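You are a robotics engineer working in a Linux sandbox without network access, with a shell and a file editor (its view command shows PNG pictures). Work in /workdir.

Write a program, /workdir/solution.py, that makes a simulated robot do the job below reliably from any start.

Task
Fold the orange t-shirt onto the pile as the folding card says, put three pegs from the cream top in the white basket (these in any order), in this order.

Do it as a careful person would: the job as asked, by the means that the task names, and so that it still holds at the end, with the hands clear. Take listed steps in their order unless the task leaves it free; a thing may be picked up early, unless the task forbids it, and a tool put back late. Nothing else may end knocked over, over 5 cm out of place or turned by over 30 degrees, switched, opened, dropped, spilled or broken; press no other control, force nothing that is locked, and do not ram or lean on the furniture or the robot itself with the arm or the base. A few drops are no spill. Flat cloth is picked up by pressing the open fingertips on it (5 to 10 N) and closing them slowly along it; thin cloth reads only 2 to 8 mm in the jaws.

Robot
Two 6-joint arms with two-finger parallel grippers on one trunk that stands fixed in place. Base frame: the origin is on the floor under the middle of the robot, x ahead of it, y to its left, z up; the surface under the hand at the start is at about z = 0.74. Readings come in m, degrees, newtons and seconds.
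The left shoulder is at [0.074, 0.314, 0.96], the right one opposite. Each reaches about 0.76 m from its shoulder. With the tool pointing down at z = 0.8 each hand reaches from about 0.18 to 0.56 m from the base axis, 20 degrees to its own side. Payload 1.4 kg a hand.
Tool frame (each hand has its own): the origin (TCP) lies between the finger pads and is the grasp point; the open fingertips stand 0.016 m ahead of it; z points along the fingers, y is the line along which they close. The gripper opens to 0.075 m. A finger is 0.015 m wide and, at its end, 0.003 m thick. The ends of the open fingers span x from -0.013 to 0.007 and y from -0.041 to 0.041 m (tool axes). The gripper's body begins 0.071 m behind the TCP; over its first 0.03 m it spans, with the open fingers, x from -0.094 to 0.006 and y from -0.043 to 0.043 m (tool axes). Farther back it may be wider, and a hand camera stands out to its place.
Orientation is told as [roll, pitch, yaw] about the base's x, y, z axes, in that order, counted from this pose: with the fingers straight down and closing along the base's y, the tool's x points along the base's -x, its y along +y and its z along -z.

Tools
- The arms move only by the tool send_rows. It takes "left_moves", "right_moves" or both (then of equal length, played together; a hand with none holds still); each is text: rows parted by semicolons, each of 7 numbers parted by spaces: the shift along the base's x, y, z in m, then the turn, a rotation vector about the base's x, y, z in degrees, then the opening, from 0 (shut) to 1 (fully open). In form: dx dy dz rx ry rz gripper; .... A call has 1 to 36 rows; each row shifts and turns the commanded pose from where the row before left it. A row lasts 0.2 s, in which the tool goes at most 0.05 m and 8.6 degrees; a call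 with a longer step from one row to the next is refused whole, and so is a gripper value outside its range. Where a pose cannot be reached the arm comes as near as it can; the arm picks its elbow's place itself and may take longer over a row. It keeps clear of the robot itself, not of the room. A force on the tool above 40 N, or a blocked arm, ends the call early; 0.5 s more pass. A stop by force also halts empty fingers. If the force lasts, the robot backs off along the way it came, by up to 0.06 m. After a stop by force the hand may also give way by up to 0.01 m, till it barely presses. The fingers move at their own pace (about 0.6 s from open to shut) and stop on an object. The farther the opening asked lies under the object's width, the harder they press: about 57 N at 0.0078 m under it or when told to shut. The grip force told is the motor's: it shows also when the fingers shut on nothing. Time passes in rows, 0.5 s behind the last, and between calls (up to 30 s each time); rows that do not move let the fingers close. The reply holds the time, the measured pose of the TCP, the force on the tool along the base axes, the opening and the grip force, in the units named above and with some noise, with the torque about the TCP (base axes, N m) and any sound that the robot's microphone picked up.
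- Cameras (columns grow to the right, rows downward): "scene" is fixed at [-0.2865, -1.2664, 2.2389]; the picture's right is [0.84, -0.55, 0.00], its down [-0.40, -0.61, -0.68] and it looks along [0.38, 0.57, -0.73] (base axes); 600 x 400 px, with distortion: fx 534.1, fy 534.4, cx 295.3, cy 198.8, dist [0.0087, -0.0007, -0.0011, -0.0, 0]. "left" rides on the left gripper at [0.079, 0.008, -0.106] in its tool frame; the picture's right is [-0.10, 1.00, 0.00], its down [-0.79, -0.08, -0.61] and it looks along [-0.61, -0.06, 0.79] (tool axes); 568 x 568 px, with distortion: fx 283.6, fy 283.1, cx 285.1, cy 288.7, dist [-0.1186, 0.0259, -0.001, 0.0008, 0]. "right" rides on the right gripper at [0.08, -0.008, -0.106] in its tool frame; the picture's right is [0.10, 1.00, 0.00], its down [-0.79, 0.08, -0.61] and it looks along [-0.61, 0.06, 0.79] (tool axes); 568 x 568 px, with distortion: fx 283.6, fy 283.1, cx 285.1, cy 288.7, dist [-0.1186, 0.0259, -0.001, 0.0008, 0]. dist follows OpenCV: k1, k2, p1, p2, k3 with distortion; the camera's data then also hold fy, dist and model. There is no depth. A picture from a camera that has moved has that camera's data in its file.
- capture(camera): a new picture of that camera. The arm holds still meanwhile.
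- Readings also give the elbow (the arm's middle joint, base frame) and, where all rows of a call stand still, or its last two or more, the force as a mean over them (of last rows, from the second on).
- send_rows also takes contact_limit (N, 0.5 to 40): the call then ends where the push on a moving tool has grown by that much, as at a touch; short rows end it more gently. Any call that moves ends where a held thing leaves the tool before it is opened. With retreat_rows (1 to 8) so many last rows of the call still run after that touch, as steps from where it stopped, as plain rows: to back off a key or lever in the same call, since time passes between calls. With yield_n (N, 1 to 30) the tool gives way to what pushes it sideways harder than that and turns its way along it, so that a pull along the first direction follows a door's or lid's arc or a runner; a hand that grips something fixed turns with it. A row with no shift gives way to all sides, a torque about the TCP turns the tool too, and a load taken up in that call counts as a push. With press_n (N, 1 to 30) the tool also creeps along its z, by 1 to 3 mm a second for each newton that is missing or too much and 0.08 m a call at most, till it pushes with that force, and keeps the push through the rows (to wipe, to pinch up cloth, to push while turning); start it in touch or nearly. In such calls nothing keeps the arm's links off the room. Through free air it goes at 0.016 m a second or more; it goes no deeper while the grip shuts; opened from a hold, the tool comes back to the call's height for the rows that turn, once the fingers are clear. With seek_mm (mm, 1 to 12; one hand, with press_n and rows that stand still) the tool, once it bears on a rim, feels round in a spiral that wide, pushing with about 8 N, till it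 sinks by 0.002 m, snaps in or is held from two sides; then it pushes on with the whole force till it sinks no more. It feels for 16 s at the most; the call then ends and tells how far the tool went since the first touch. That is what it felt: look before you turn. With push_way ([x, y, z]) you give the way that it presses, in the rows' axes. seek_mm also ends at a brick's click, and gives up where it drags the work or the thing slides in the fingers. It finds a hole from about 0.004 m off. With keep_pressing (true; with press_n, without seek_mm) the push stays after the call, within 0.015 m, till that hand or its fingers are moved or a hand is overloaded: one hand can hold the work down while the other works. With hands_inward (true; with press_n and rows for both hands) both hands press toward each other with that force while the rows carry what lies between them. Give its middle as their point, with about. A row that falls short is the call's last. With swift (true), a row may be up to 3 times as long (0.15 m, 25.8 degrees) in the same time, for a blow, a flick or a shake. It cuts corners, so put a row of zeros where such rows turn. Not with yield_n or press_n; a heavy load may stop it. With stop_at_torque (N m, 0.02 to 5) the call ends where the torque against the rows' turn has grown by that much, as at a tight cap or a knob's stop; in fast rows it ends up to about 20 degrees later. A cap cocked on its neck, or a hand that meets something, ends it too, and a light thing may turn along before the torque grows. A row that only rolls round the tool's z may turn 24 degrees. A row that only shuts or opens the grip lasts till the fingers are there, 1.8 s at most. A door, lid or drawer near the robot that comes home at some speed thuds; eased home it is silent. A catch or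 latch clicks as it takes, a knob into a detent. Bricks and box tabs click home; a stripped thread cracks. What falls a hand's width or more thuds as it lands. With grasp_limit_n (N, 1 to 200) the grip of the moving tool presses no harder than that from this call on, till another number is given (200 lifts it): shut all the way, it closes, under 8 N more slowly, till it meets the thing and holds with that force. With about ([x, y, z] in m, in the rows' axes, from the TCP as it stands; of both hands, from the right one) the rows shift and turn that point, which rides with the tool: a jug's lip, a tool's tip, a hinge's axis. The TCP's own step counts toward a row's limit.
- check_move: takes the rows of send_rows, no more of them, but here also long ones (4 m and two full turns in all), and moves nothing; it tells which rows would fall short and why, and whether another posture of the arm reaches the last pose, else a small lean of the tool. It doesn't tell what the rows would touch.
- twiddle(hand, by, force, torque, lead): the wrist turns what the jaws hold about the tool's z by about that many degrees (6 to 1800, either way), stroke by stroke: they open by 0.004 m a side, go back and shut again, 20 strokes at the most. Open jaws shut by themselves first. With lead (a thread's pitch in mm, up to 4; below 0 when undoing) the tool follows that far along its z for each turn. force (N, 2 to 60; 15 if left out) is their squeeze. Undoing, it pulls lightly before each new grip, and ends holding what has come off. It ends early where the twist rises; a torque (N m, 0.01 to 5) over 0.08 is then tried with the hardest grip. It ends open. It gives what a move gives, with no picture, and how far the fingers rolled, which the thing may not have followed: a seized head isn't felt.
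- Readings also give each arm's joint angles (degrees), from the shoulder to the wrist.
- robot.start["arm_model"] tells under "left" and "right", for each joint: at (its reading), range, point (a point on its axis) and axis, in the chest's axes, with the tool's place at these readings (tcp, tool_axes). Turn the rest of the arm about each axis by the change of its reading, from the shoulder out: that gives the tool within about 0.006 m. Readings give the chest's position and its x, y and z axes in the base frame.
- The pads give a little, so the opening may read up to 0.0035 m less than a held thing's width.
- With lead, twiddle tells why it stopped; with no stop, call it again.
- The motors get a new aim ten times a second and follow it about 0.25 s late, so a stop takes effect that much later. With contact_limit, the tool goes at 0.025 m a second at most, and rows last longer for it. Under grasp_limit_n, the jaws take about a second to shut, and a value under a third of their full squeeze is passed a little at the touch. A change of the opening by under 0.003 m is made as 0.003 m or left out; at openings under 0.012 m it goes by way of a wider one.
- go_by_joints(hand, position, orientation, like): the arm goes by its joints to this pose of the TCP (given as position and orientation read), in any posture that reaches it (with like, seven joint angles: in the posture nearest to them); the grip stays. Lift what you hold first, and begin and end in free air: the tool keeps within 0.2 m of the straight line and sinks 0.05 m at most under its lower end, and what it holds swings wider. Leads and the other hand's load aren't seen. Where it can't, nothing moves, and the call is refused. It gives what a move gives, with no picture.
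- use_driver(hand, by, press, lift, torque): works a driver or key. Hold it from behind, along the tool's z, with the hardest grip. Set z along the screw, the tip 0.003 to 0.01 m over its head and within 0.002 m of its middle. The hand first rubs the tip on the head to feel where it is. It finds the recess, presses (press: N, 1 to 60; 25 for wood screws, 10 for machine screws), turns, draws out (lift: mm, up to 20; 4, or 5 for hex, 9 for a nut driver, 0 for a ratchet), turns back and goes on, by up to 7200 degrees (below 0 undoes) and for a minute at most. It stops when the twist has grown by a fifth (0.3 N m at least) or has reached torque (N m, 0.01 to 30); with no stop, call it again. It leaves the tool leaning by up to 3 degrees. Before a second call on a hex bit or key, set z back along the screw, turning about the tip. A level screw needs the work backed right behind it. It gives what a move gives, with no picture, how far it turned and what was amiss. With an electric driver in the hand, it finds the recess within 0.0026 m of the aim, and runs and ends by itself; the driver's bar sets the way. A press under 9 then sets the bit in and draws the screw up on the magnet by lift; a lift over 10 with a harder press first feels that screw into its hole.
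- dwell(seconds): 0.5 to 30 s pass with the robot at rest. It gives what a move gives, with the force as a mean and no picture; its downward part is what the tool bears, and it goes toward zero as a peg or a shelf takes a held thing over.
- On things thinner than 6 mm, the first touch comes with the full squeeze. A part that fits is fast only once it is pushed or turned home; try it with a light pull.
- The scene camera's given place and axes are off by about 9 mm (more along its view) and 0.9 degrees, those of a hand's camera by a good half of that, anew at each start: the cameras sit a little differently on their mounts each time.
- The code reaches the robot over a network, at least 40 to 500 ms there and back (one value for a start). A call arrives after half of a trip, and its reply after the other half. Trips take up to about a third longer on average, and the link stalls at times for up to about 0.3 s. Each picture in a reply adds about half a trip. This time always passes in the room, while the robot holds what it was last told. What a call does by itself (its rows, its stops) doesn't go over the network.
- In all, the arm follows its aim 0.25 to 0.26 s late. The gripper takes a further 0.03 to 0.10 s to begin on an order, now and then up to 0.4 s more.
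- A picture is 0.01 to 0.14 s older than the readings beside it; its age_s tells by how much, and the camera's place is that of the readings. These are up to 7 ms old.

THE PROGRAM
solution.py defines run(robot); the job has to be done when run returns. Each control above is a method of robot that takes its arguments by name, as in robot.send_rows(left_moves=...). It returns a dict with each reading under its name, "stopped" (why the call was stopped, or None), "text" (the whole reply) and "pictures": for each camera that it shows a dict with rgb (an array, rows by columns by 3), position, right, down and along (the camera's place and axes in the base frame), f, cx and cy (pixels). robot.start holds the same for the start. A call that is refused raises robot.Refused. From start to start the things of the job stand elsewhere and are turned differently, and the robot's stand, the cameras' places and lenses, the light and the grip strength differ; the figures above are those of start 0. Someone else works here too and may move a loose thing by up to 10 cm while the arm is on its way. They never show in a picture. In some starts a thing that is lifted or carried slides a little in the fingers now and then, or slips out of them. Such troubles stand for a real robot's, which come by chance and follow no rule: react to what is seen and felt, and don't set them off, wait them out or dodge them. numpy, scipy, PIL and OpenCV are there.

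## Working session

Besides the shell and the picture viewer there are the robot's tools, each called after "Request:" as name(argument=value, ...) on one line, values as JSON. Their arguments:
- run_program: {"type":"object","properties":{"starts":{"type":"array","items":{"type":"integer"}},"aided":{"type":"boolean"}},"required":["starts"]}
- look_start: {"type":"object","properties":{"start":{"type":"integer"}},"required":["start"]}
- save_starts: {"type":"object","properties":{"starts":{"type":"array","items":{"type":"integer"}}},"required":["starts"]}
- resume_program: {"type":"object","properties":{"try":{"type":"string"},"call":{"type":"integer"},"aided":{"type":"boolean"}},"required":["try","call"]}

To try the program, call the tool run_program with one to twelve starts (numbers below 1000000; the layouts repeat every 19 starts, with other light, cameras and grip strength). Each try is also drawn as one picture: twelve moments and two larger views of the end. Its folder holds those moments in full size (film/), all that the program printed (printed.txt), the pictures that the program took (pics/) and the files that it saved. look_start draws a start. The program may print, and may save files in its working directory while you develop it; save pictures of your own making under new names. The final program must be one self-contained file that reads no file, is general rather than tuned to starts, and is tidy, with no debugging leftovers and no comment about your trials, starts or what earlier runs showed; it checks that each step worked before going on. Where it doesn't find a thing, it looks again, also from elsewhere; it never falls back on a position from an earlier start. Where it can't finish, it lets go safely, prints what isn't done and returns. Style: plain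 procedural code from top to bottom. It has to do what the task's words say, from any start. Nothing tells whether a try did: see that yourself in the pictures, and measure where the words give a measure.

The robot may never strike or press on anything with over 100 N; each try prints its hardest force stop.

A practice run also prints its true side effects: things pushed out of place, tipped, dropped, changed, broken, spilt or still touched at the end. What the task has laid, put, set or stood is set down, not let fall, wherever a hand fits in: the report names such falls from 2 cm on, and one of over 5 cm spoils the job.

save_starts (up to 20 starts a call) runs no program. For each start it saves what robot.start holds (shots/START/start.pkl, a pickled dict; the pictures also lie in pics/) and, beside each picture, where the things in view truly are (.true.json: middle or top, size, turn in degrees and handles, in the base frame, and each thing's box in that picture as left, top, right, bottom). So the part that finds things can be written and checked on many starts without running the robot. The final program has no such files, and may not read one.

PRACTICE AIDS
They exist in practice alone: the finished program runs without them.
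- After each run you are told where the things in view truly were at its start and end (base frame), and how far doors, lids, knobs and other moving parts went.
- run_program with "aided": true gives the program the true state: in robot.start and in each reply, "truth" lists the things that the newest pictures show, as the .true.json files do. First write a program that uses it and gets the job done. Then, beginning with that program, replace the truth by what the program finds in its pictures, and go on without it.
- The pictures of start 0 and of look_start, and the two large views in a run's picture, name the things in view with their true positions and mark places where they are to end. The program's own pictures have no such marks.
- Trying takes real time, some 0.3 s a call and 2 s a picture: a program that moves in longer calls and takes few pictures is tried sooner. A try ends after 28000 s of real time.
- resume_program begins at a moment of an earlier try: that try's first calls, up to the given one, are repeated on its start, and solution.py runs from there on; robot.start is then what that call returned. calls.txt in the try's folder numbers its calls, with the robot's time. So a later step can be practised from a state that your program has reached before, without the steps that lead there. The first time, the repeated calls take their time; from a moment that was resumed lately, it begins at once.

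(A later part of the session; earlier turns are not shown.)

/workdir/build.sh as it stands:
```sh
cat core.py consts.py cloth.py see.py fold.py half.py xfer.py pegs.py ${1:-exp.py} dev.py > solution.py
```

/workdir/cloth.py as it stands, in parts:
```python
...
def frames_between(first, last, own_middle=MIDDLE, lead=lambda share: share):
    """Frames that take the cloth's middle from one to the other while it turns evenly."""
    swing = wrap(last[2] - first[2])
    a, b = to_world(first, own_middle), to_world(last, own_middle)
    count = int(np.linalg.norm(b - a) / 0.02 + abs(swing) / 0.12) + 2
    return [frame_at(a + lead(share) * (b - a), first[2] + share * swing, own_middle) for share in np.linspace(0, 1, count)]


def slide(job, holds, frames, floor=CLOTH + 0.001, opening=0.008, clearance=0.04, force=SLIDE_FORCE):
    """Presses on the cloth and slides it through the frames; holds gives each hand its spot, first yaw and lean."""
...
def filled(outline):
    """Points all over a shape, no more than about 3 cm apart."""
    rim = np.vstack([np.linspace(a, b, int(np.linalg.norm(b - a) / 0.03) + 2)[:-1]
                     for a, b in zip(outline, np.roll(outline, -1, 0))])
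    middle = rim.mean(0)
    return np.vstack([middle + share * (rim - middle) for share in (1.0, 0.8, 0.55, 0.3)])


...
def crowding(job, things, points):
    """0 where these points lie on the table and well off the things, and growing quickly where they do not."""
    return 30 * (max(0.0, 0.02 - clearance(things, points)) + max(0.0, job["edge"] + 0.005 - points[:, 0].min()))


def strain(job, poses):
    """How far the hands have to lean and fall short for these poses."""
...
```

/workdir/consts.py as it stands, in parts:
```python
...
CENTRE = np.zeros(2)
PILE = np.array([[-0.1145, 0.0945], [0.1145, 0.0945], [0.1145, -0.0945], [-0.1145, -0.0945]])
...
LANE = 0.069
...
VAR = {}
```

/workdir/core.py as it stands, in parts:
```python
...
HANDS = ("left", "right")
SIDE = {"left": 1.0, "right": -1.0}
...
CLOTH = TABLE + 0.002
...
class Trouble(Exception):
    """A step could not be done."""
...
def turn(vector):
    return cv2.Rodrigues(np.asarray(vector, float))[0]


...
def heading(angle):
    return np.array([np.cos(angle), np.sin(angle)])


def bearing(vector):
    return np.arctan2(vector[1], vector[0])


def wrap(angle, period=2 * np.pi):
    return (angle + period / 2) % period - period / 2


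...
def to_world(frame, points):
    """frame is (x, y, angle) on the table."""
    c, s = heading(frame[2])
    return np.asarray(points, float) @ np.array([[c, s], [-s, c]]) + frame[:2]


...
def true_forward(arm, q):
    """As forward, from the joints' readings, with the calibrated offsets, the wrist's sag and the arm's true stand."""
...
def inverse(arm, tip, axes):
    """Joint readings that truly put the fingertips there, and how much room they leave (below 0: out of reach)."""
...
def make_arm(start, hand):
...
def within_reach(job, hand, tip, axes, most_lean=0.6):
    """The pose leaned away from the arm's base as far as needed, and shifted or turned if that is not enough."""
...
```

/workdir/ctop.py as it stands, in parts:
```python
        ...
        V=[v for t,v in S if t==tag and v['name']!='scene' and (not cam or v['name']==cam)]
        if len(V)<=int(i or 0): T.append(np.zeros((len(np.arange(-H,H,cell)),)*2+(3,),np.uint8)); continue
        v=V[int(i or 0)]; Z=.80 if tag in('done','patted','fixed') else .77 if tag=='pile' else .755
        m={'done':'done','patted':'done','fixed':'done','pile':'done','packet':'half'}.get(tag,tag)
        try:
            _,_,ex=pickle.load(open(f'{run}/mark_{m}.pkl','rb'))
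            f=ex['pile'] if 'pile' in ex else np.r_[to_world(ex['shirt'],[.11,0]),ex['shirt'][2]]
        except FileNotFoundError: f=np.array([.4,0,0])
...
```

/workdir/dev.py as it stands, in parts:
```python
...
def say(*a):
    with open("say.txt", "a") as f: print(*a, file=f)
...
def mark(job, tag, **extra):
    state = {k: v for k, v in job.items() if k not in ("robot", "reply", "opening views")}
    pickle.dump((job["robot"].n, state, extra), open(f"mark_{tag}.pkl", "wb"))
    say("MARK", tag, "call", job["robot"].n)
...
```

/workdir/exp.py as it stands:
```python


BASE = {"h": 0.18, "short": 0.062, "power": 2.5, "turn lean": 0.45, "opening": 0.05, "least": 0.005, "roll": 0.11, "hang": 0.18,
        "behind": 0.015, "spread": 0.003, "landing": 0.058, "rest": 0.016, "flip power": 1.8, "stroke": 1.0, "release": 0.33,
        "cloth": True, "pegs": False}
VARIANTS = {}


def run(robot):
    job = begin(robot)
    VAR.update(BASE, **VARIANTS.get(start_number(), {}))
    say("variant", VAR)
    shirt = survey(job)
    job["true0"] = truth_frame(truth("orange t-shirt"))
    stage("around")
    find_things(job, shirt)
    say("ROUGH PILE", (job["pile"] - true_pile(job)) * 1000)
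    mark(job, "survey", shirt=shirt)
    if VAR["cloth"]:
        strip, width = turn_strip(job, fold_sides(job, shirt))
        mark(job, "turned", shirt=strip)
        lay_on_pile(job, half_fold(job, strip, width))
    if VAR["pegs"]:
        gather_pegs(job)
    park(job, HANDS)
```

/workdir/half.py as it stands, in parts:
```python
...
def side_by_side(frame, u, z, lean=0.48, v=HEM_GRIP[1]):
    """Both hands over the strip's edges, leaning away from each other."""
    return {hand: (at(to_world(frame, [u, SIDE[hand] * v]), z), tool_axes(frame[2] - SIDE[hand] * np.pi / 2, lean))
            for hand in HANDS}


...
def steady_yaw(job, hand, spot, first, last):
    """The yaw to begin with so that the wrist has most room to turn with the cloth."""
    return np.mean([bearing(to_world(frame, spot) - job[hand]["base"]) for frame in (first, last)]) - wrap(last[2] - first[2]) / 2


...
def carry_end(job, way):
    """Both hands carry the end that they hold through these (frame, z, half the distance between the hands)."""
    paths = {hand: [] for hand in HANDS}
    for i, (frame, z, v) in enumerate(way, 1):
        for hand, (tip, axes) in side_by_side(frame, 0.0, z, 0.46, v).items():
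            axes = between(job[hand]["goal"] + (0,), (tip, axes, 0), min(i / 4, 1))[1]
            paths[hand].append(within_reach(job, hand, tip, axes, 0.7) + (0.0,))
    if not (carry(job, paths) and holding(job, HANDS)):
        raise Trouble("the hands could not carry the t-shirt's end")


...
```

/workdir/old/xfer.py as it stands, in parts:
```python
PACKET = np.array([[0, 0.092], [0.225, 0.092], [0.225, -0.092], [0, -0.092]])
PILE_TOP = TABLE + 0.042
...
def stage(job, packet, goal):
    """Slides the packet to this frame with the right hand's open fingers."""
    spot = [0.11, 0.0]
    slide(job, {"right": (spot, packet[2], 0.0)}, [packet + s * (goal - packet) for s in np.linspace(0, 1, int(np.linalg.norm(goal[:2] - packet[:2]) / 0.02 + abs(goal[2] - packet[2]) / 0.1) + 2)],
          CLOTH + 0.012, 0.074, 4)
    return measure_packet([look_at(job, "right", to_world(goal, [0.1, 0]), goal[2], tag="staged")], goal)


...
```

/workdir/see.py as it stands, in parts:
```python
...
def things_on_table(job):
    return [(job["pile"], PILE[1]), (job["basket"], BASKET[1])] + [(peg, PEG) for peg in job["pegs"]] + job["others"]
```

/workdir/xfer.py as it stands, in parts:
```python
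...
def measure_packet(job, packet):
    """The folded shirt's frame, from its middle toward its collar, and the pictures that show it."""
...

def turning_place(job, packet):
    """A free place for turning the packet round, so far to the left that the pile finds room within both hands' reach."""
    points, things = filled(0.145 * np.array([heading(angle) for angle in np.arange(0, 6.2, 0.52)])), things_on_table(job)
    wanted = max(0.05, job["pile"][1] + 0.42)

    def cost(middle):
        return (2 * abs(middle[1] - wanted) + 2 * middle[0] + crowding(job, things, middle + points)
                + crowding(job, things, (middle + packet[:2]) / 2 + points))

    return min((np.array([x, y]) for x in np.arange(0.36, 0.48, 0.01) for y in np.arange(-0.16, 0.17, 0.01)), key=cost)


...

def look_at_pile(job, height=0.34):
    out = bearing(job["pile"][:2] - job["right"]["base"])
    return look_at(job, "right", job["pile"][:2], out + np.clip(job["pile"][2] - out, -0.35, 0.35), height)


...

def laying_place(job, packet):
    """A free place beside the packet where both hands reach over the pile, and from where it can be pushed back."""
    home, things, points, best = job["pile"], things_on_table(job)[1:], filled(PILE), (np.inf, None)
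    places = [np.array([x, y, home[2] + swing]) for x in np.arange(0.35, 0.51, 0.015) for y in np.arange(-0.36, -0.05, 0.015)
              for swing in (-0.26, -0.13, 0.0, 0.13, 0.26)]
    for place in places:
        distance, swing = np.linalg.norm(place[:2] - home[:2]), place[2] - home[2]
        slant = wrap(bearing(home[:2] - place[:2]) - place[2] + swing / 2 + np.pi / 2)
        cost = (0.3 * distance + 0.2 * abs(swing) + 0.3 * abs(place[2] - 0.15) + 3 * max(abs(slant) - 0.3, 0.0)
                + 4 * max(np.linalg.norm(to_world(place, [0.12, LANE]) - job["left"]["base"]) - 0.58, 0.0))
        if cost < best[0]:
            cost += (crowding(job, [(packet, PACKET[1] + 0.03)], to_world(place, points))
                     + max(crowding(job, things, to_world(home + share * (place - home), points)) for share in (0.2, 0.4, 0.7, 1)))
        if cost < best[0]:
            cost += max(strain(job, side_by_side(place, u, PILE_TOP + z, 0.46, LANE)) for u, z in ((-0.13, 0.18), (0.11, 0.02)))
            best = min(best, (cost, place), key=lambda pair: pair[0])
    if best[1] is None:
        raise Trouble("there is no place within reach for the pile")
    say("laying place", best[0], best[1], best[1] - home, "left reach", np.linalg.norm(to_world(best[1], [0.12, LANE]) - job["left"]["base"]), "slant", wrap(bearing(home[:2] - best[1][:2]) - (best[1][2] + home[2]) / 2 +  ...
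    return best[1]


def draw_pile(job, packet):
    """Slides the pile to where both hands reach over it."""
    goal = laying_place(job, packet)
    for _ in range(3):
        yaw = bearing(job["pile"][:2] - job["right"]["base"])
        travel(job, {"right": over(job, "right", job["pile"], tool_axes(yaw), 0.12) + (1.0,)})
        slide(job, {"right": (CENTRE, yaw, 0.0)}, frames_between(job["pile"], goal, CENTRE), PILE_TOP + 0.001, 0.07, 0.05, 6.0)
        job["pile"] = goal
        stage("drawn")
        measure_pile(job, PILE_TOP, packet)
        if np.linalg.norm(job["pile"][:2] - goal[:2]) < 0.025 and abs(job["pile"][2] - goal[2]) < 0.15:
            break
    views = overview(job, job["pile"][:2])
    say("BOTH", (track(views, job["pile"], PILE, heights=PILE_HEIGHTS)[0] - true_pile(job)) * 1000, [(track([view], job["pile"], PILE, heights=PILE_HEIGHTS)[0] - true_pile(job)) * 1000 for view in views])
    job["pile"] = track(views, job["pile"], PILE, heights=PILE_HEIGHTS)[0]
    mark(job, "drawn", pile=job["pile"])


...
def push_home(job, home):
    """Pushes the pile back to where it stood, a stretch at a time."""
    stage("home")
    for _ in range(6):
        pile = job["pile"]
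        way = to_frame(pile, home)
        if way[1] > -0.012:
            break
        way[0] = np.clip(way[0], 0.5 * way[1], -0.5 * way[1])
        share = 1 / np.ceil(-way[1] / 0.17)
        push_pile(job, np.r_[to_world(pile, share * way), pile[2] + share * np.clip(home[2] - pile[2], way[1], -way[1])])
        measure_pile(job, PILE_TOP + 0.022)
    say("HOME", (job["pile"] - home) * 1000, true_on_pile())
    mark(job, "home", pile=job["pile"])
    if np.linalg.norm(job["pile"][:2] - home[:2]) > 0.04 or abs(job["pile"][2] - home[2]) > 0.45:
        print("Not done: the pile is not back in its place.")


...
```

```bash
cd /workdir && python3 - <<'E'
s=open('ctop.py').read()
s=s.replace("Z=.80 if tag in('done','patted','fixed') else .77 if tag=='pile' else .755","Z=.80 if tag in('done','patted','home') else .78 if tag in('pile','drawn') else .755")
s=s.replace("{'done':'done','patted':'done','fixed':'done','pile':'done','packet':'half'}","{'patted':'done','packet':'half'}")
s=s.replace("np.r_[to_world(ex['shirt'],[.11,0]),ex['shirt'][2]]","ex['shirt']")
s=s.replace("if len(V)<=int(i or 0):","if len(V)<=max(int(i or 0),0):")
open('ctop.py','w').write(s)
E
sh build.sh && (G='turning place|laying place|push|HOME' python3 mock.py 0 2 3 5 7 8 9 10 11 > /tmp/m1.txt 2>&1 & G='turning place|laying place|push|HOME' python3 mock.py 1 4 6 12 13 14 15 16 17 18 > /tmp/m2.txt 2>&1; wait); cat /tmp/m1.txt /tmp/m2.txt
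```

```text
turning place [0.36   0.03   3.2416] [-0.0846  0.0597  3.2416]
laying place 0.28153271119799705 [ 0.35   -0.21    0.0951] [-0.047  0.293  0.13 ] left reach 0.5891276456599764 slant 0.12896115507143024
push [ 0.0095 -0.1481] -0.065 [[0.0, 0.0], [inf, 0.0]]
pushed r [4.3 1.8 9.5] rot [ 0.9 -0.  -0.4]
push [ 0.0191 -0.1471] -0.065 [[0.0, 0.0], [inf, 0.0]]
pushed r [7.3 0.6 3. ] rot [ 0.4  0.4 -0.5]
HOME [0. 0. 0.] 0
turning place [ 0.36   -0.09    3.2416] [-0.0846  0.0839  3.2416]
laying place 2.6821383650778703 [ 0.395 -0.315 -0.13 ] [-0.055  0.365 -0.13 ] left reach 0.7282209171666729 slant 0.21455973987370314
push [ 0.034  -0.1183] 0.043333333333333335 [[0.0, 0.0], [inf, 0.0]]
pushed r [5.1 0.  9.9] rot [ 0.9  0.1 -0.3]
push [ 0.0288 -0.1196] 0.043333333333333335 [[0.0, 0.0], [0.0, 0.0]]
pushed r [ 7.6 -0.5  2.5] rot [ 0.4 -0.1 -0.5]
push [ 0.0236 -0.1208] 0.043333333333333335 [[0.0, np.float64(4.4)], [0.0, 0.0]]
pushed r [ 1.  -0.1  2. ] rot [ 0.6  0.8 -1.1]
HOME [0. 0. 0.] 0
turning place [0.36   0.05   3.2416] [-0.0846  0.0508  3.2416]
laying place 0.18001104993761835 [ 0.365  -0.195   0.1745] [-0.011  0.193  0.   ] left reach 0.5779335796704087 slant -0.11759970070857939
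push [-0.0113 -0.096 ] 0.0 [[0.0, 0.0], [inf, 0.0]]
pushed r [ 5.   1.7 10.1] rot [ 0.9 -0.  -0.4]
push [-0.0113 -0.096 ] 0.0 [[0.0, 0.0], [inf, 0.0]]
pushed r [5. 1. 9.] rot [ 0.9  0.2 -0.3]
HOME [0. 0. 0.] 0
turning place [ 0.36   -0.03    3.2416] [-0.0846  0.033   3.2416]
laying place 1.193598889215838 [ 0.395 -0.27   0.   ] [-0.055  0.35   0.   ] left reach 0.6768502123808486 slant 0.15586820139832236
push [ 0.0183 -0.1167] 0.0 [[0.0, 0.0], [inf, 0.0]]
pushed r [ 4.8  1.2 10. ] rot [ 0.9  0.1 -0.3]
push [ 0.0183 -0.1167] 0.0 [[0.0, 0.0], [0.0, 0.0]]
pushed r [ 9.2 -0.2  6.3] rot [ 0.8  0.4 -0.3]
push [ 0.0183 -0.1167] 0.0 [[0.0, 0.0], [0.0, 0.0]]
pushed r [2.5 1.2 1.3] rot [-0.8 -0.7 -0.9]
HOME [0. 0. 0.] 0
turning place [ 0.41   -0.07    3.2416] [-0.0929  0.0339  3.5416]
laying place 2.4868590843724845 [ 0.44   -0.27    0.0445] [-0.116  0.313 -0.13 ] left reach 0.701970278907803 slant 0.24538082169977393
push [ 0.051  -0.1589] 0.065 [[0.0, 0.0], [inf, 0.0]]
pushed r [ 7.7  0.7 11.4] rot [ 1.1  0.3 -0.2]
push [ 0.0405 -0.1619] 0.065 [[0.0, 0.0], [0.0, 0.0]]
pushed r [1.7 1.4 1.4] rot [-0.7 -0.8 -0.9]
HOME [0. 0. 0.] 0
turning place [0.36   0.07   3.2416] [-0.0846  0.071   3.2416]
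laying place 0.08730289033774111 [ 0.35   -0.18    0.1143] [-0.03   0.166 -0.13 ] left reach 0.5650565541337726 slant -0.000553040476284572
push [ 0.0109 -0.1683] 0.13 [[0.0, 0.0], [inf, 0.0]]
pushed r [4.4 1.7 9.9] rot [ 0.9  0.2 -0.3]
HOME [0. 0. 0.] 0
turning place [0.36   0.02   3.2416] [-0.092   0.1286  3.0916]
laying place 0.4914650300222212 [ 0.35   -0.225   0.0427] [-0.081  0.421  0.13 ] left reach 0.6075433780435477 slant 0.2123428484831411
push [ 0.021  -0.1414] -0.043333333333333335 [[0.0, 0.0], [inf, 0.0]]
pushed r [4.8 1.3 9.5] rot [ 0.9  0.  -0.3]
push [ 0.0271 -0.1403] -0.043333333333333335 [[0.0, 0.0], [inf, 0.0]]
pushed r [ 7.6 -0.4  3.1] rot [ 0.4  0.4 -0.5]
push [ 0.0331 -0.139 ] -0.043333333333333335 [[0.0, 0.0], [0.0, 0.0]]
pushed r [2.5 0.6 0.9] rot [-0.8 -0.6 -0.9]
HOME [0. 0. 0.] 0
turning place [ 0.37   -0.03    3.2416] [-0.0924  0.101   2.9416]
laying place 2.3450349703426503 [ 0.41   -0.21    0.1938] [-0.056  0.401 -0.26 ] left reach 0.618193033178981 slant -0.18503209627040373
push [-0.0074 -0.1348] 0.08666666666666667 [[0.0, 0.0], [inf, 0.0]]
pushed r [ 4.5  1.4 10.9] rot [ 0.9  0.3 -0.3]
push [-0.0191 -0.1336] 0.08666666666666667 [[0.0, 0.0], [0.0, 0.0]]
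pushed r [4.7 2.7 9. ] rot [ 0.9 -0.1 -0.4]
push [-0.0306 -0.1315] 0.08666666666666667 [[0.0, inf], [0.0, 0.0]]
pushed r [ 7.4 -1.5  3.5] rot [-0.4 -0.1 -0.5]
HOME [0. 0. 0.] 0
turning place [0.39   0.11   3.2416] [-0.0903  0.0561  2.7916]
laying place 0.4720588110331079 [ 0.425 -0.135  0.068] [-0.048  0.171  0.26 ] left reach 0.59881089822417 slant 0.3356455388014661
push [ 0.0181 -0.0869] -0.08693339265574898 [[np.float64(0.08), 0.0], [inf, inf]]
pushed r [ 1.3 -2.6  9.4] rot [ 0.9 -0.3 -0.4]
push [ 0.0256 -0.085 ] -0.08503065446286537 [[0.0, 0.0], [inf, inf]]
pushed r [ 5.9  0.4 11.8] rot [ 0.9 -0.2 -0.4]
HOME [ 0.     0.    88.036] 0
start 0 t 209.3 cpu 18 {'turned.arms': -11, 'packet.arms': 3, 'end.arms': -10} SHORT {}
start 2 t 222.9 cpu 76 {'turned.arms': -29, 'end.arms': -10} SHORT {('near', 'fold_over', 'left'): 6, ('turned', 'carry_end', 'left'): 12, ('end', 'carry_end', 'right'): 14}
start 3 t 203.3 cpu 27 {'turned.arms': -12, 'packet.arms': 3, 'end.arms': -10} SHORT {('near', 'fold_over', 'right'): 12}
start 5 t 225.9 cpu 95 {'turned.arms': -17, 'end.arms': -10} SHORT {('near', 'fold_over', 'right'): 6, ('turned', 'carry_end', 'left'): 6, ('end', 'carry_end', 'right'): 12}
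start 7 t 212.9 cpu 109 {'turned.arms': -8, 'round0.white ba': -7, 'end.arms': -10} SHORT {('end', 'carry_end', 'right'): 9}
start 8 t 192.0 cpu 26 {'turned.arms': -12, 'packet.arms': 2, 'end.arms': -10} SHORT {('near', 'fold_over', 'right'): 12}
start 9 t 230.9 cpu 35 {'turned.arms': -53, 'end.arms': -10} SHORT {('turned', 'carry_end', 'left'): 10}
start 10 t 221.3 cpu 142 {'turned.arms': -8, 'packet.arms': 2, 'end.arms': -10} SHORT {('near', 'fold_over', 'left'): 6, ('end', 'carry_end', 'right'): 13}
start 11 t 206.1 cpu 17 {'turned.arms': -8, 'end.arms': -10} SHORT {}
turning place [0.36   0.05   3.2416] [-0.092   0.1385  3.0916]
laying place 0.7707383714727267 [ 0.395  -0.21   -0.0193] [-0.048  0.383  0.26 ] left reach 0.6363414710343899 slant 0.27392901161571936
push [ 0.0185 -0.1273] -0.08666666666666667 [[0.0, 0.0], [inf, inf]]
pushed r [ 4.8  1.5 10.8] rot [ 0.9 -0.1 -0.4]
push [ 0.0294 -0.1253] -0.08666666666666667 [[0.0, 0.0], [inf, 0.0]]
pushed r [7.7 0.9 4.3] rot [ 0.6  0.2 -0.4]
push [ 0.0401 -0.1222] -0.08666666666666667 [[0.0, 0.0], [0.0, 0.0]]
pushed r [1.5 0.  3.3] rot [-0.9  0.5 -0.9]
HOME [0. 0. 0.] 0
turning place [0.36   0.05   3.2416] [-0.092   0.0612  3.0916]
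laying place 0.11057456786012172 [ 0.35  -0.195  0.13 ] [-0.049  0.189  0.13 ] left reach 0.5734253597840524 slant 0.1886740961386426
push [ 0.012  -0.0969] -0.065 [[0.0, 0.0], [inf, inf]]
pushed r [4.8 2.2 9.5] rot [ 0.9 -0.1 -0.4]
push [ 0.0183 -0.0959] -0.065 [[0.0, 0.0], [inf, 0.0]]
pushed r [5.  1.1 8.9] rot [ 0.9  0.1 -0.3]
HOME [0. 0. 0.] 0
turning place [0.39   0.05   3.2416] [-0.0898  0.1268  3.5416]
laying place 1.1628425603727162 [ 0.44   -0.21   -0.0891] [-0.026  0.247  0.26 ] left reach 0.6781962606212601 slant 0.3239427891290996
push [ 0.0239 -0.1219] -0.12185415208316602 [[np.float64(0.02), 0.0], [inf, inf]]
pushed r [ 0.5 -3.1  9.5] rot [ 0.9 -0.2 -0.4]
push [ 0.0386 -0.118 ] -0.11804140674602231 [[0.0, 0.0], [inf, 0.0]]
pushed r [ 4.7 -0.9  4. ] rot [ 0.   0.4 -0.6]
HOME [ 0.      0.     20.1044] 0
turning place [0.38   0.05   3.2416] [-0.0896  0.091   2.9416]
laying place 0.33401601680103715 [ 0.365  -0.195   0.0951] [-0.13   0.355  0.13 ] left reach 0.5888288393169641 slant 0.3209374717823068
push [ 0.0319 -0.1219] -0.043333333333333335 [[0.0, 0.0], [inf, inf]]
pushed r [4.6 1.9 9.8] rot [ 0.9 -0.1 -0.4]
push [ 0.0372 -0.1204] -0.043333333333333335 [[0.0, 0.0], [inf, 0.0]]
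pushed r [7.3 1.2 3.1] rot [ 0.4  0.3 -0.5]
push [ 0.0423 -0.1187] -0.04333333333333334 [[0.0, 0.0], [0.0, 0.0]]
pushed r [1.7 0.3 2.4] rot [-1.   0.1 -0.9]
HOME [0. 0. 0.] 0
turning place [ 0.36   -0.01    3.2416] [-0.092   0.093   3.0916]
laying place 0.9256937859950406 [ 0.38   -0.24    0.0776] [-0.094  0.307  0.13 ] left reach 0.6340007361695048 slant 0.28448486909000303
push [ 0.035  -0.1567] -0.065 [[0.0, 0.0], [inf, 0.0]]
pushed r [ 4.9  1.3 10. ] rot [ 1.   0.1 -0.3]
push [ 0.0451 -0.1541] -0.065 [[0.0, 0.0], [0.0, 0.0]]
pushed r [1.5 0.2 2.6] rot [-1.   0.2 -0.9]
HOME [0. 0. 0.] 0
turning place [ 0.41   -0.04    3.2416] [-0.0833  0.0618  3.0916]
laying place 1.5006248238068691 [ 0.425  -0.285  -0.0157] [-0.13  0.32 -0.26] left reach 0.7102669500406638 slant 0.27153657411886734
push [ 0.0675 -0.159 ] 0.13 [[0.0, 0.0], [inf, 0.0]]
pushed r [ 6.4  0.4 10.9] rot [ 1.   0.4 -0.3]
push [ 0.0463 -0.1664] 0.13 [[0.0, np.float64(8.0)], [0.0, 0.0]]
pushed r [1.6 0.8 2. ] rot [ 0.4  0.8 -1. ]
HOME [0. 0. 0.] 0
turning place [ 0.36   -0.07    3.2416] [-0.092   0.0552  3.0916]
laying place 2.136824905637265 [ 0.395  -0.3    -0.0855] [-0.056  0.331 -0.26 ] left reach 0.7110034496415721 slant 0.12306432714539195
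push [ 0.042  -0.1625] 0.13 [[0.0, 0.0], [inf, 0.0]]
pushed r [ 4.4  0.5 10. ] rot [ 0.8  0.4 -0.3]
push [ 0.0206 -0.1666] 0.13 [[0.0, np.float64(6.22)], [0.0, 0.0]]
pushed r [ 6.9 -1.4  3.1] rot [-0.4  0.  -0.5]
HOME [0. 0. 0.] 0
turning place [0.39   0.05   3.2416] [-0.0902  0.1153  3.5416]
laying place 1.3634874114918913 [ 0.47  -0.21  -0.124] [-0.012  0.296  0.26 ] left reach 0.7051056844615237 slant 0.29449078791709926
push [ 0.0243 -0.1461] -0.13 [[np.float64(0.16), 0.0], [inf, inf]]
pushed r [ 0.3 -3.3  9.5] rot [ 0.9 -0.1 -0.4]
push [ 0.043  -0.1417] -0.13 [[0.0, 0.0], [inf, 0.0]]
pushed r [ 0.5 -1.2  4.8] rot [-0.7  0.7 -0.9]
HOME [0. 0. 0.] 0
turning place [ 0.37   -0.02    3.2416] [-0.0921  0.1224  2.9416]
laying place 1.3758481732816872 [ 0.455  -0.27    0.0157] [-0.044  0.257  0.26 ] left reach 0.7163306361668748 slant 0.2839083632027344
push [ 0.02   -0.1288] -0.1288286280364407 [[0.0, 0.0], [inf, 0.0]]
pushed r [7.9 0.7 6. ] rot [ 0.8  0.1 -0.4]
push [ 0.0364 -0.1252] -0.12519339862416182 [[0.0, 0.0], [0.0, 0.0]]
pushed r [ 1.  -0.9  4. ] rot [-0.9  0.5 -0.9]
HOME [0.    0.    5.978] 0
turning place [0.36   0.05   3.2416] [-0.0846  0.0562  3.2416]
laying place 0.1765860902236046 [ 0.35   -0.195   0.1475] [-0.103  0.381  0.13 ] left reach 0.5712355677416048 slant 0.1815765380667278
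push [ 0.0153 -0.1307] -0.043333333333333335 [[0.0, 0.0], [inf, 0.0]]
pushed r [4.5 2.  9.5] rot [ 0.9 -0.  -0.4]
push [ 0.0209 -0.1299] -0.043333333333333335 [[0.0, 0.0], [inf, 0.0]]
pushed r [8.4 1.3 4.5] rot [ 0.6  0.4 -0.4]
push [ 0.0266 -0.1289] -0.043333333333333335 [[0.0, 0.0], [0.0, 0.0]]
pushed r [2.4 1.7 1.1] rot [-0.8 -0.6 -0.9]
HOME [ 0.  0. -0.] 0
start 1 t 225.5 cpu 22 {'turned.arms': -8, 'packet.arms': 4, 'end.arms': -10} SHORT {('near', 'fold_over', 'left'): 6}
start 4 t 204.9 cpu 17 {'turned.arms': -8, 'packet.arms': 4, 'end.arms': -10} SHORT {}
start 6 t 212.7 cpu 31 {'turned.arms': -8, 'end.arms': -10} SHORT {}
start 12 t 223.0 cpu 26 {'turned.arms': -8, 'end.arms': -10} SHORT {}
start 13 t 211.4 cpu 55 {'turned.arms': -8, 'end.arms': -10} SHORT {('end', 'carry_end', 'right'): 18}
start 14 t 209.4 cpu 106 {'far.white ba': 3, 'turned.arms': -21, 'end.arms': -10} SHORT {}
start 15 t 212.2 cpu 114 {'turned.arms': -53, 'end.arms': -10} SHORT {('turned', 'carry_end', 'left'): 10, ('end', 'carry_end', 'right'): 18}
start 16 t 213.4 cpu 29 {'turned.arms': -8, 'end.arms': -10} SHORT {}
start 17 t 209.6 cpu 37 {'turned.arms': -10, 'end.arms': -10} SHORT {}
start 18 t 223.8 cpu 21 {'turned.arms': -14, 'packet.arms': 2, 'end.arms': -10} SHORT {}
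```

```bash
cd /workdir && python3 - <<'E'
s=open('xfer.py').read()
a=s.index("def turning_place"); b=s.index("def look_at_pile")
s=s[:a]+'''def cheapest(places, cheap_cost, further_cost):
    """The place for which the two costs add up to least; the further one is reckoned only where it can matter."""
    best = (np.inf, None)
    for cost, place in sorted(((cheap_cost(place), place) for place in places), key=lambda pair: pair[0]):
        if cost >= best[0]:
            break
        best = min(best, (cost + further_cost(place), place), key=lambda pair: pair[0])
    say("cheapest", best[0], best[1], cheap_cost(best[1]))
    return best[1]


def turning_place(job, packet):
    """A free place for the packet, turned round, so far to the left that the pile finds room within both hands' reach."""
    points, things = filled(PACKET), things_on_table(job)
    angle = np.clip(0.2, job["pile"][2] - 0.26, job["pile"][2] + 0.26)
    wanted = max(0.08, job["pile"][1] + 0.42)
    return cheapest([np.array([x, y, np.pi + angle]) for x in np.arange(0.36, 0.51, 0.01) for y in np.arange(-0.16, 0.17, 0.01)],
                    lambda place: 4 * abs(place[1] - wanted) + 1.5 * place[0],
                    lambda place: max(crowding(job, things, to_world(packet + share * (place - packet), points))
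                                      for share in (0.3, 0.55, 0.7, 0.85, 1.0)))


def turn_packet(job, packet):
    """Slides the packet round, a quarter turn at a time, till its collar is toward the robot."""
    stage("packet")
    packet = measure_packet(job, packet)[0]
    mark(job, "half", shirt=packet)
    goal = turning_place(job, packet)
    for step in range(4):
        stage(f"round{step}")
        then = (packet + goal) / 2 if goal[2] - packet[2] > 2.0 else goal
        holds = {}
        for hand in HANDS:
            spot = SIDE[hand] * heading((np.pi - packet[2] - then[2]) / 2)
            spot *= min(0.086, 0.068 / max(abs(spot[1]), 0.1))
            holds[hand] = (spot, steady_yaw(job, hand, spot, packet, then), VAR["turn lean"])
        slide(job, holds, frames_between(packet, then, CENTRE), CLOTH + 0.005, clearance=0.055)
        packet, views = measure_packet(job, then)
        mark(job, f"round{step}", shirt=packet)
        if abs(packet[2] - goal[2]) < 0.25 and np.linalg.norm(packet[:2] - goal[:2]) < 0.035:
            return packet
    raise Trouble("the folded t-shirt does not turn round")


'''+s[b:]
a=s.index("def laying_place"); b=s.index("def draw_pile")
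s=s[:a]+'''def laying_place(job, packet):
    """A free place beside the packet where both hands reach over the pile, and from where it can be pushed back."""
    home, things, points = job["pile"], things_on_table(job)[1:], filled(PILE)

    def awkward(place):
        slant = wrap(bearing(home[:2] - place[:2]) - (place[2] + home[2]) / 2 + np.pi / 2)
        return (0.3 * np.linalg.norm(place[:2] - home[:2]) + 0.2 * abs(place[2] - home[2]) + 2 * max(abs(slant) - 0.35, 0.0)
                + 6 * max(np.linalg.norm(to_world(place, [0.12, LANE]) - job["left"]["base"]) - 0.59, 0.0)
                + 3 * max(0.25 - to_world(place, PILE)[:, 0].min(), 0.0))

    def crowded(place):
        return (crowding(job, [(packet, PACKET[1] + 0.02)], to_world(place, points))
                + max(crowding(job, things, to_world(home + share * (place - home), points)) for share in (0.2, 0.4, 0.7, 1.0)))

    place = cheapest([np.array([x, y, home[2] + swing]) for x in np.arange(0.35, 0.51, 0.015) for y in np.arange(-0.36, -0.05, 0.01)
                      for swing in np.linspace(-0.3, 0.3, 7)], awkward, crowded)
    say("laying place", place, place - home, "left reach", np.linalg.norm(to_world(place, [0.12, LANE]) - job["left"]["base"]), "slant", wrap(bearing(home[:2] - place[:2]) - (place[2] + home[2]) / 2 + np.pi / 2), "strain", strain(job, side_by_side(place, 0.11, PILE_TOP + 0.02, 0.46, LANE)))
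    return place


'''+s[b:]
s=s.replace("way[0] = np.clip(way[0], 0.5 * way[1], -0.5 * way[1])","way[0] = np.clip(way[0], 0.6 * way[1], -0.6 * way[1])")
s=s.replace("np.clip(home[2] - pile[2], way[1], -way[1])","np.clip(home[2] - pile[2], 1.3 * way[1], -1.3 * way[1])")
open('xfer.py','w').write(s)
s=open('exp.py').read()
s=s.replace('"turn lean": 0.45','"turn lean": 0.32')
open('exp.py','w').write(s)
E
sh build.sh && (G='cheapest|laying place' python3 mock.py 0 2 3 5 7 8 9 10 11 > /tmp/m1.txt 2>&1 & G='cheapest|laying place' python3 mock.py 1 4 6 12 13 14 15 16 17 18 > /tmp/m2.txt 2>&1; wait); cat /tmp/m1.txt /tmp/m2.txt
```

```text
cheapest 0.6238109309310086 [0.36   0.06   3.3416] 0.6199999999999992
cheapest 0.13060293895316014 [ 0.365  -0.19    0.0651] 0.13060293895316014
laying place [ 0.365  -0.19    0.0651] [-0.032  0.313  0.1  ] left reach 0.5893941970985603 slant 0.0867890226558723 strain 0.09999999999999995
cheapest 1.0549999999999995 [ 0.41   -0.03    3.3416] 1.0549999999999995
cheapest 0.5045789173279104 [ 0.395 -0.28   0.3  ] 0.4985813225641098
laying place [ 0.395 -0.28   0.3  ] [-0.055  0.4    0.3  ] left reach 0.6429087098607958 slant -0.013356837508912811 strain inf
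cheapest 0.5400000000000009 [0.36   0.08   3.3416] 0.5400000000000009
cheapest 0.059412119975641386 [ 0.38   -0.19    0.1745] 0.059412119975641386
laying place [ 0.38   -0.19    0.1745] [0.004 0.198 0.   ] left reach 0.5852623120076201 slant -0.194732197780501 strain 0.07999999999999999
cheapest 0.8999999999999995 [ 0.36   -0.01    3.3416] 0.8999999999999995
cheapest 0.32223293465953123 [ 0.38 -0.24  0.2 ] 0.32223293465953123
laying place [ 0.38 -0.24  0.2 ] [-0.07  0.38  0.2 ] left reach 0.6172232058954158 slant 0.0821683104727633 strain 0.16000000000000003
cheapest 1.1499999999999997 [ 0.42   -0.05    3.3416] 1.1499999999999997
cheapest 0.5866397192808327 [ 0.425  -0.31    0.4745] 0.5809052077248408
laying place [ 0.425  -0.31    0.4745] [-0.131  0.273  0.3  ] left reach 0.6616773562863221 slant 0.12286795980705545 strain inf
cheapest 0.5400000000000009 [0.36   0.08   3.3416] 0.5400000000000009
cheapest 0.04701584839179236 [ 0.395  -0.19    0.2443] 0.04701584839179236
laying place [ 0.395  -0.19    0.2443] [0.015 0.156 0.   ] left reach 0.5867301894616583 slant -0.34020524238921945 strain 0.07999999999999997
cheapest 0.6599999999999993 [0.36   0.05   3.3143] 0.6599999999999993
cheapest 0.20028465399671955 [ 0.38   -0.2     0.2127] 0.20028465399671955
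laying place [ 0.38   -0.2     0.2127] [-0.051  0.446  0.3  ] left reach 0.5871071203213565 slant 0.05112170485147205 strain 0.04000000000000003
cheapest 0.765000000000001 [0.51   0.08   3.3416] 0.765000000000001
cheapest 0.11626770832866712 [ 0.395  -0.23    0.4538] 0.11626770832866712
laying place [ 0.395  -0.23    0.4538] [-0.071  0.381  0.   ] left reach 0.5854075719131216 slant -0.26954718114140075 strain inf
cheapest 0.555999999999999 [0.36   0.11   3.2096] 0.555999999999999
cheapest 0.11762811813689569 [ 0.425 -0.12   0.108] 0.11762811813689569
laying place [ 0.425 -0.12   0.108] [-0.048  0.186  0.3  ] left reach 0.5847468621066773 slant 0.2945404934974354 strain 0.12000000000000002
start 0 t 209.9 cpu 14 {'turned.arms': -11, 'packet.arms': 3, 'end.arms': -10} SHORT {}
start 2 t 223.7 cpu 21 {'turned.arms': -29, 'end.arms': -10} SHORT {('near', 'fold_over', 'left'): 6, ('turned', 'carry_end', 'left'): 12, ('end', 'carry_end', 'right'): 38}
start 3 t 204.3 cpu 12 {'turned.arms': -12, 'packet.arms': 3, 'end.arms': -10} SHORT {('near', 'fold_over', 'right'): 12}
start 5 t 224.9 cpu 22 {'turned.arms': -17, 'end.arms': -10} SHORT {('near', 'fold_over', 'right'): 6, ('turned', 'carry_end', 'left'): 6, ('end', 'carry_end', 'right'): 21}
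start 7 t 214.7 cpu 23 {'turned.arms': -8, 'round0.white ba': 2, 'end.arms': -10} SHORT {('end', 'carry_end', 'right'): 65}
start 8 t 191.6 cpu 12 {'turned.arms': -12, 'packet.arms': 2, 'end.arms': -10} SHORT {('near', 'fold_over', 'right'): 12, ('end', 'carry_end', 'right'): 12}
start 9 t 230.6 cpu 23 {'turned.arms': -53, 'end.arms': -10} SHORT {('turned', 'carry_end', 'left'): 10, ('end', 'carry_end', 'right'): 14}
start 10 t 222.7 cpu 17 {'turned.arms': -8, 'packet.arms': 2, 'end.arms': -10} SHORT {('near', 'fold_over', 'left'): 6, ('end', 'carry_end', 'right'): 39}
start 11 t 205.7 cpu 13 {'turned.arms': -8, 'end.arms': -10} SHORT {}
cheapest 0.5400000000000009 [0.36   0.08   3.1223] 0.5400000000000009
cheapest 0.23476734024726334 [ 0.395  -0.16    0.0207] 0.23476734024726334
laying place [ 0.395  -0.16    0.0207] [-0.048  0.433  0.3  ] left reach 0.5973452708231275 slant 0.2396564160738297 strain 0.14000000000000007
cheapest 0.5400000000000009 [0.36   0.08   3.3416] 0.5400000000000009
cheapest 0.06852658154376165 [ 0.365 -0.18   0.   ] 0.06852658154376165
laying place [ 0.365 -0.18   0.   ] [-0.034  0.204  0.   ] left reach 0.5910804006224533 slant 0.1651486774146269 strain 0.12000000000000001
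cheapest 0.5550000000000008 [0.37   0.08   3.0525] 0.5550000000000008
cheapest 0.3854762650709782 [ 0.425  -0.16   -0.0491] 0.3854762650709782
laying place [ 0.425  -0.16   -0.0491] [-0.041  0.297  0.3  ] left reach 0.6292552136478019 slant 0.33624595885462405 strain 0.29999999999999993
cheapest 0.5400000000000009 [0.36   0.08   3.3416] 0.5400000000000009
cheapest 0.13910604518663194 [ 0.38   -0.17    0.0651] 0.13910604518663194
laying place [ 0.38   -0.17    0.0651] [-0.115  0.38   0.1  ] left reach 0.5865894699961439 slant 0.27877592007235386 strain 0.08000000000000002
cheapest 0.7799999999999994 [0.36   0.02   3.3416] 0.7799999999999994
cheapest 0.2116731032375916 [ 0.38   -0.22    0.2476] 0.2116731032375916
laying place [ 0.38   -0.22    0.2476] [-0.094  0.327  0.3  ] left reach 0.596181449037711 slant 0.18227439184269212 strain 0.09999999999999996
cheapest 0.9049999999999994 [0.39   0.     3.3416] 0.9049999999999994
cheapest 0.3051475215341319 [ 0.41   -0.27    0.5443] 0.3051475215341319
laying place [ 0.41   -0.27    0.5443] [-0.145  0.335  0.3  ] left reach 0.6126062080072446 slant 0.014142797793421202 strain inf
cheapest 0.9849999999999994 [ 0.39   -0.02    3.3416] 0.9849999999999994
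cheapest 0.34875013090982543 [ 0.395  -0.28    0.4745] 0.3430156193538335
laying place [ 0.395  -0.28    0.4745] [-0.056  0.351  0.3  ] left reach 0.6193834664206583 slant -0.16632215681640616 strain inf
cheapest 0.5550000000000008 [0.37   0.08   3.0176] 0.5550000000000008
cheapest 0.5074759744775408 [ 0.44  -0.16  -0.084] 0.5054689121159539
laying place [ 0.44  -0.16  -0.084] [-0.042  0.346  0.3  ] left reach 0.645228252742938 slant 0.3547687261472974 strain 0.3599999999999998
cheapest 0.7799999999999994 [0.36   0.02   3.1572] 0.7799999999999994
cheapest 0.5060183545917871 [ 0.425  -0.21    0.0557] 0.5060183545917871
laying place [ 0.425  -0.21    0.0557] [-0.074  0.317  0.3  ] left reach 0.6480602595988865 slant 0.3236777493376817 strain 0.33999999999999997
cheapest 0.5400000000000009 [0.36   0.08   3.3416] 0.5400000000000009
cheapest 0.12509342734745643 [ 0.365  -0.18    0.0175] 0.12509342734745643
laying place [ 0.365  -0.18    0.0175] [-0.088  0.396  0.   ] left reach 0.5889665900488926 slant 0.20121565335399882 strain 0.09999999999999999
start 1 t 225.8 cpu 16 {'turned.arms': -8, 'packet.arms': 4, 'end.arms': -10} SHORT {('near', 'fold_over', 'left'): 6}
start 4 t 206.5 cpu 11 {'turned.arms': -8, 'packet.arms': 4, 'end.arms': -10} SHORT {}
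start 6 t 212.3 cpu 11 {'turned.arms': -8, 'end.arms': -10} SHORT {}
start 12 t 223.2 cpu 10 {'turned.arms': -8, 'end.arms': -10} SHORT {}
start 13 t 223.1 cpu 18 {'turned.arms': -8, 'end.arms': -10} SHORT {('end', 'carry_end', 'right'): 23}
start 14 t 222.1 cpu 22 {'far.white ba': 3, 'turned.arms': -21, 'end.arms': -10} SHORT {('end', 'carry_end', 'right'): 57}
start 15 t 225.8 cpu 27 {'turned.arms': -53, 'end.arms': -10} SHORT {('turned', 'carry_end', 'left'): 10, ('end', 'carry_end', 'right'): 55}
start 16 t 224.9 cpu 13 {'turned.arms': -8, 'end.arms': -10} SHORT {}
start 17 t 211.8 cpu 15 {'turned.arms': -10, 'end.arms': -10} SHORT {}
start 18 t 224.8 cpu 14 {'turned.arms': -14, 'packet.arms': 2, 'end.arms': -10} SHORT {}
```

```bash
cd /workdir && python3 - <<'E'
s=open('xfer.py').read()
s=s.replace('''        return (0.3 * np.linalg.norm(place[:2] - home[:2]) + 0.2 * abs(place[2] - home[2]) + 2 * max(abs(slant) - 0.35, 0.0)
''','''        twist = place[2] - bearing(to_world(place, [-0.13, -0.15]) - job["right"]["base"])
        return (0.3 * np.linalg.norm(place[:2] - home[:2]) + 0.2 * abs(place[2] - home[2]) + 2 * max(abs(slant) - 0.35, 0.0)
                + 0.8 * max(twist - 0.4, 0.0)
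''')
open('xfer.py','w').write(s)
s=open('half.py').read()
s=s.replace('''            paths[hand].append(within_reach(job, hand, tip, axes, 0.7) + (0.0,))
    if not (carry''','''            roll, (least, most) = inverse(job[hand], tip, axes)[0][5], job[hand]["range"][5]
            axes = turn((np.clip(roll, least + 0.09, most - 0.09) - roll) * true_forward(job[hand], inverse(job[hand], tip, axes)[0])[3][5]) @ axes
            paths[hand].append(within_reach(job, hand, tip, axes, 0.7) + (0.0,))
    if not (carry''')
open('half.py','w').write(s)
E
sh build.sh && (G='laying place' python3 mock.py 2 5 7 9 10  > /tmp/m1.txt 2>&1 & G='laying place' python3 mock.py 13 14 15 17 8 > /tmp/m2.txt 2>&1; wait); cat /tmp/m1.txt /tmp/m2.txt; python3 -c "
from core import *
import pickle
s=pickle.load(open('shots/0/start.pkl','rb'))
for h in HANDS:
    a=make_arm(s,h); t,T,P,D=a['square']; print(h,D[5]@T[:,2],np.degrees(a['range']).round().tolist())"
```

```text
laying place [ 0.425 -0.26   0.2  ] [-0.025  0.42   0.2  ] left reach 0.6628666191869358 slant -0.04054634069134311 strain 0.31999999999999995
laying place [ 0.38 -0.24  0.2 ] [-0.07  0.38  0.2 ] left reach 0.6172232058954158 slant 0.0821683104727633 strain 0.16000000000000003
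laying place [ 0.425  -0.29    0.1745] [-0.131  0.293  0.   ] left reach 0.6880678712455505 slant 0.24590588984561546 strain 0.4800000000000001
laying place [ 0.38   -0.19    0.1127] [-0.051  0.456  0.2  ] left reach 0.5939344938579534 slant 0.0986457053087948 strain 0.08
laying place [ 0.38   -0.18    0.1538] [-0.086  0.431 -0.3  ] left reach 0.581291658520826 slant -0.1068362750009193 strain 0.020000000000000018
start 2 t 221.3 cpu 15 {'turned.arms': -29, 'end.arms': -10} SHORT {('near', 'fold_over', 'left'): 6, ('turned', 'carry_end', 'left'): 12}
start 5 t 224.9 cpu 20 {'turned.arms': -17, 'end.arms': -10} SHORT {('near', 'fold_over', 'right'): 6, ('turned', 'carry_end', 'left'): 6}
start 7 t 212.9 cpu 17 {'turned.arms': -8, 'round0.white ba': 2, 'end.arms': -10} SHORT {}
start 9 t 232.4 cpu 22 {'turned.arms': -53, 'end.arms': -10} SHORT {('turned', 'carry_end', 'left'): 10}
start 10 t 227.3 cpu 9 {'turned.arms': -8, 'packet.arms': 2, 'end.arms': -10} SHORT {('near', 'fold_over', 'left'): 6}
laying place [ 0.38   -0.22    0.1476] [-0.094  0.327  0.2  ] left reach 0.6099929675649184 slant 0.23227439184269194 strain 0.16
laying place [ 0.41   -0.24    0.2443] [-0.145  0.365  0.   ] left reach 0.6319962726902262 slant 0.1337962200433953 strain 0.20000000000000007
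laying place [ 0.38   -0.26    0.1745] [-0.071  0.371  0.   ] left reach 0.6355678121597508 slant 0.01455545295321059 strain 0.23999999999999996
laying place [ 0.425  -0.21    0.0557] [-0.074  0.317  0.3  ] left reach 0.6480602595988865 slant 0.3236777493376817 strain 0.33999999999999997
laying place [ 0.395  -0.16    0.2443] [0.015 0.186 0.   ] left reach 0.5670195562595824 slant -0.3248171065446672 strain 0.0
start 13 t 211.0 cpu 15 {'turned.arms': -8, 'end.arms': -10} SHORT {('end', 'carry_end', 'right'): 17}
start 14 t 220.1 cpu 15 {'far.white ba': 3, 'turned.arms': -21, 'end.arms': -10} SHORT {}
start 15 t 222.4 cpu 17 {'turned.arms': -53, 'end.arms': -10} SHORT {('turned', 'carry_end', 'left'): 10}
start 17 t 211.8 cpu 13 {'turned.arms': -10, 'end.arms': -10} SHORT {}
start 8 t 202.1 cpu 10 {'turned.arms': -12, 'packet.arms': 2, 'end.arms': -10} SHORT {('near', 'fold_over', 'right'): 12}
left -0.9999999990562398 [[-148.0, 173.0], [-88.0, 118.0], [2.0, 175.0], [-88.0, 88.0], [2.0, 178.0], [-118.0, 118.0]]
right 0.9999999996732715 [[-148.0, 173.0], [-88.0, 118.0], [2.0, 175.0], [-88.0, 88.0], [2.0, 178.0], [-118.0, 118.0]]
```

```bash
cd /workdir && sed -i 's/^VARIANTS = .*/VARIANTS = {n: {"stroke": 1.3, "flip power": 1.4, "opening": 0.044} for n in (26, 31, 22)}/' exp.py && sh build.sh && python3 -c "import ast;ast.parse(open('solution.py').read())"
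```

```text
(no output)
```

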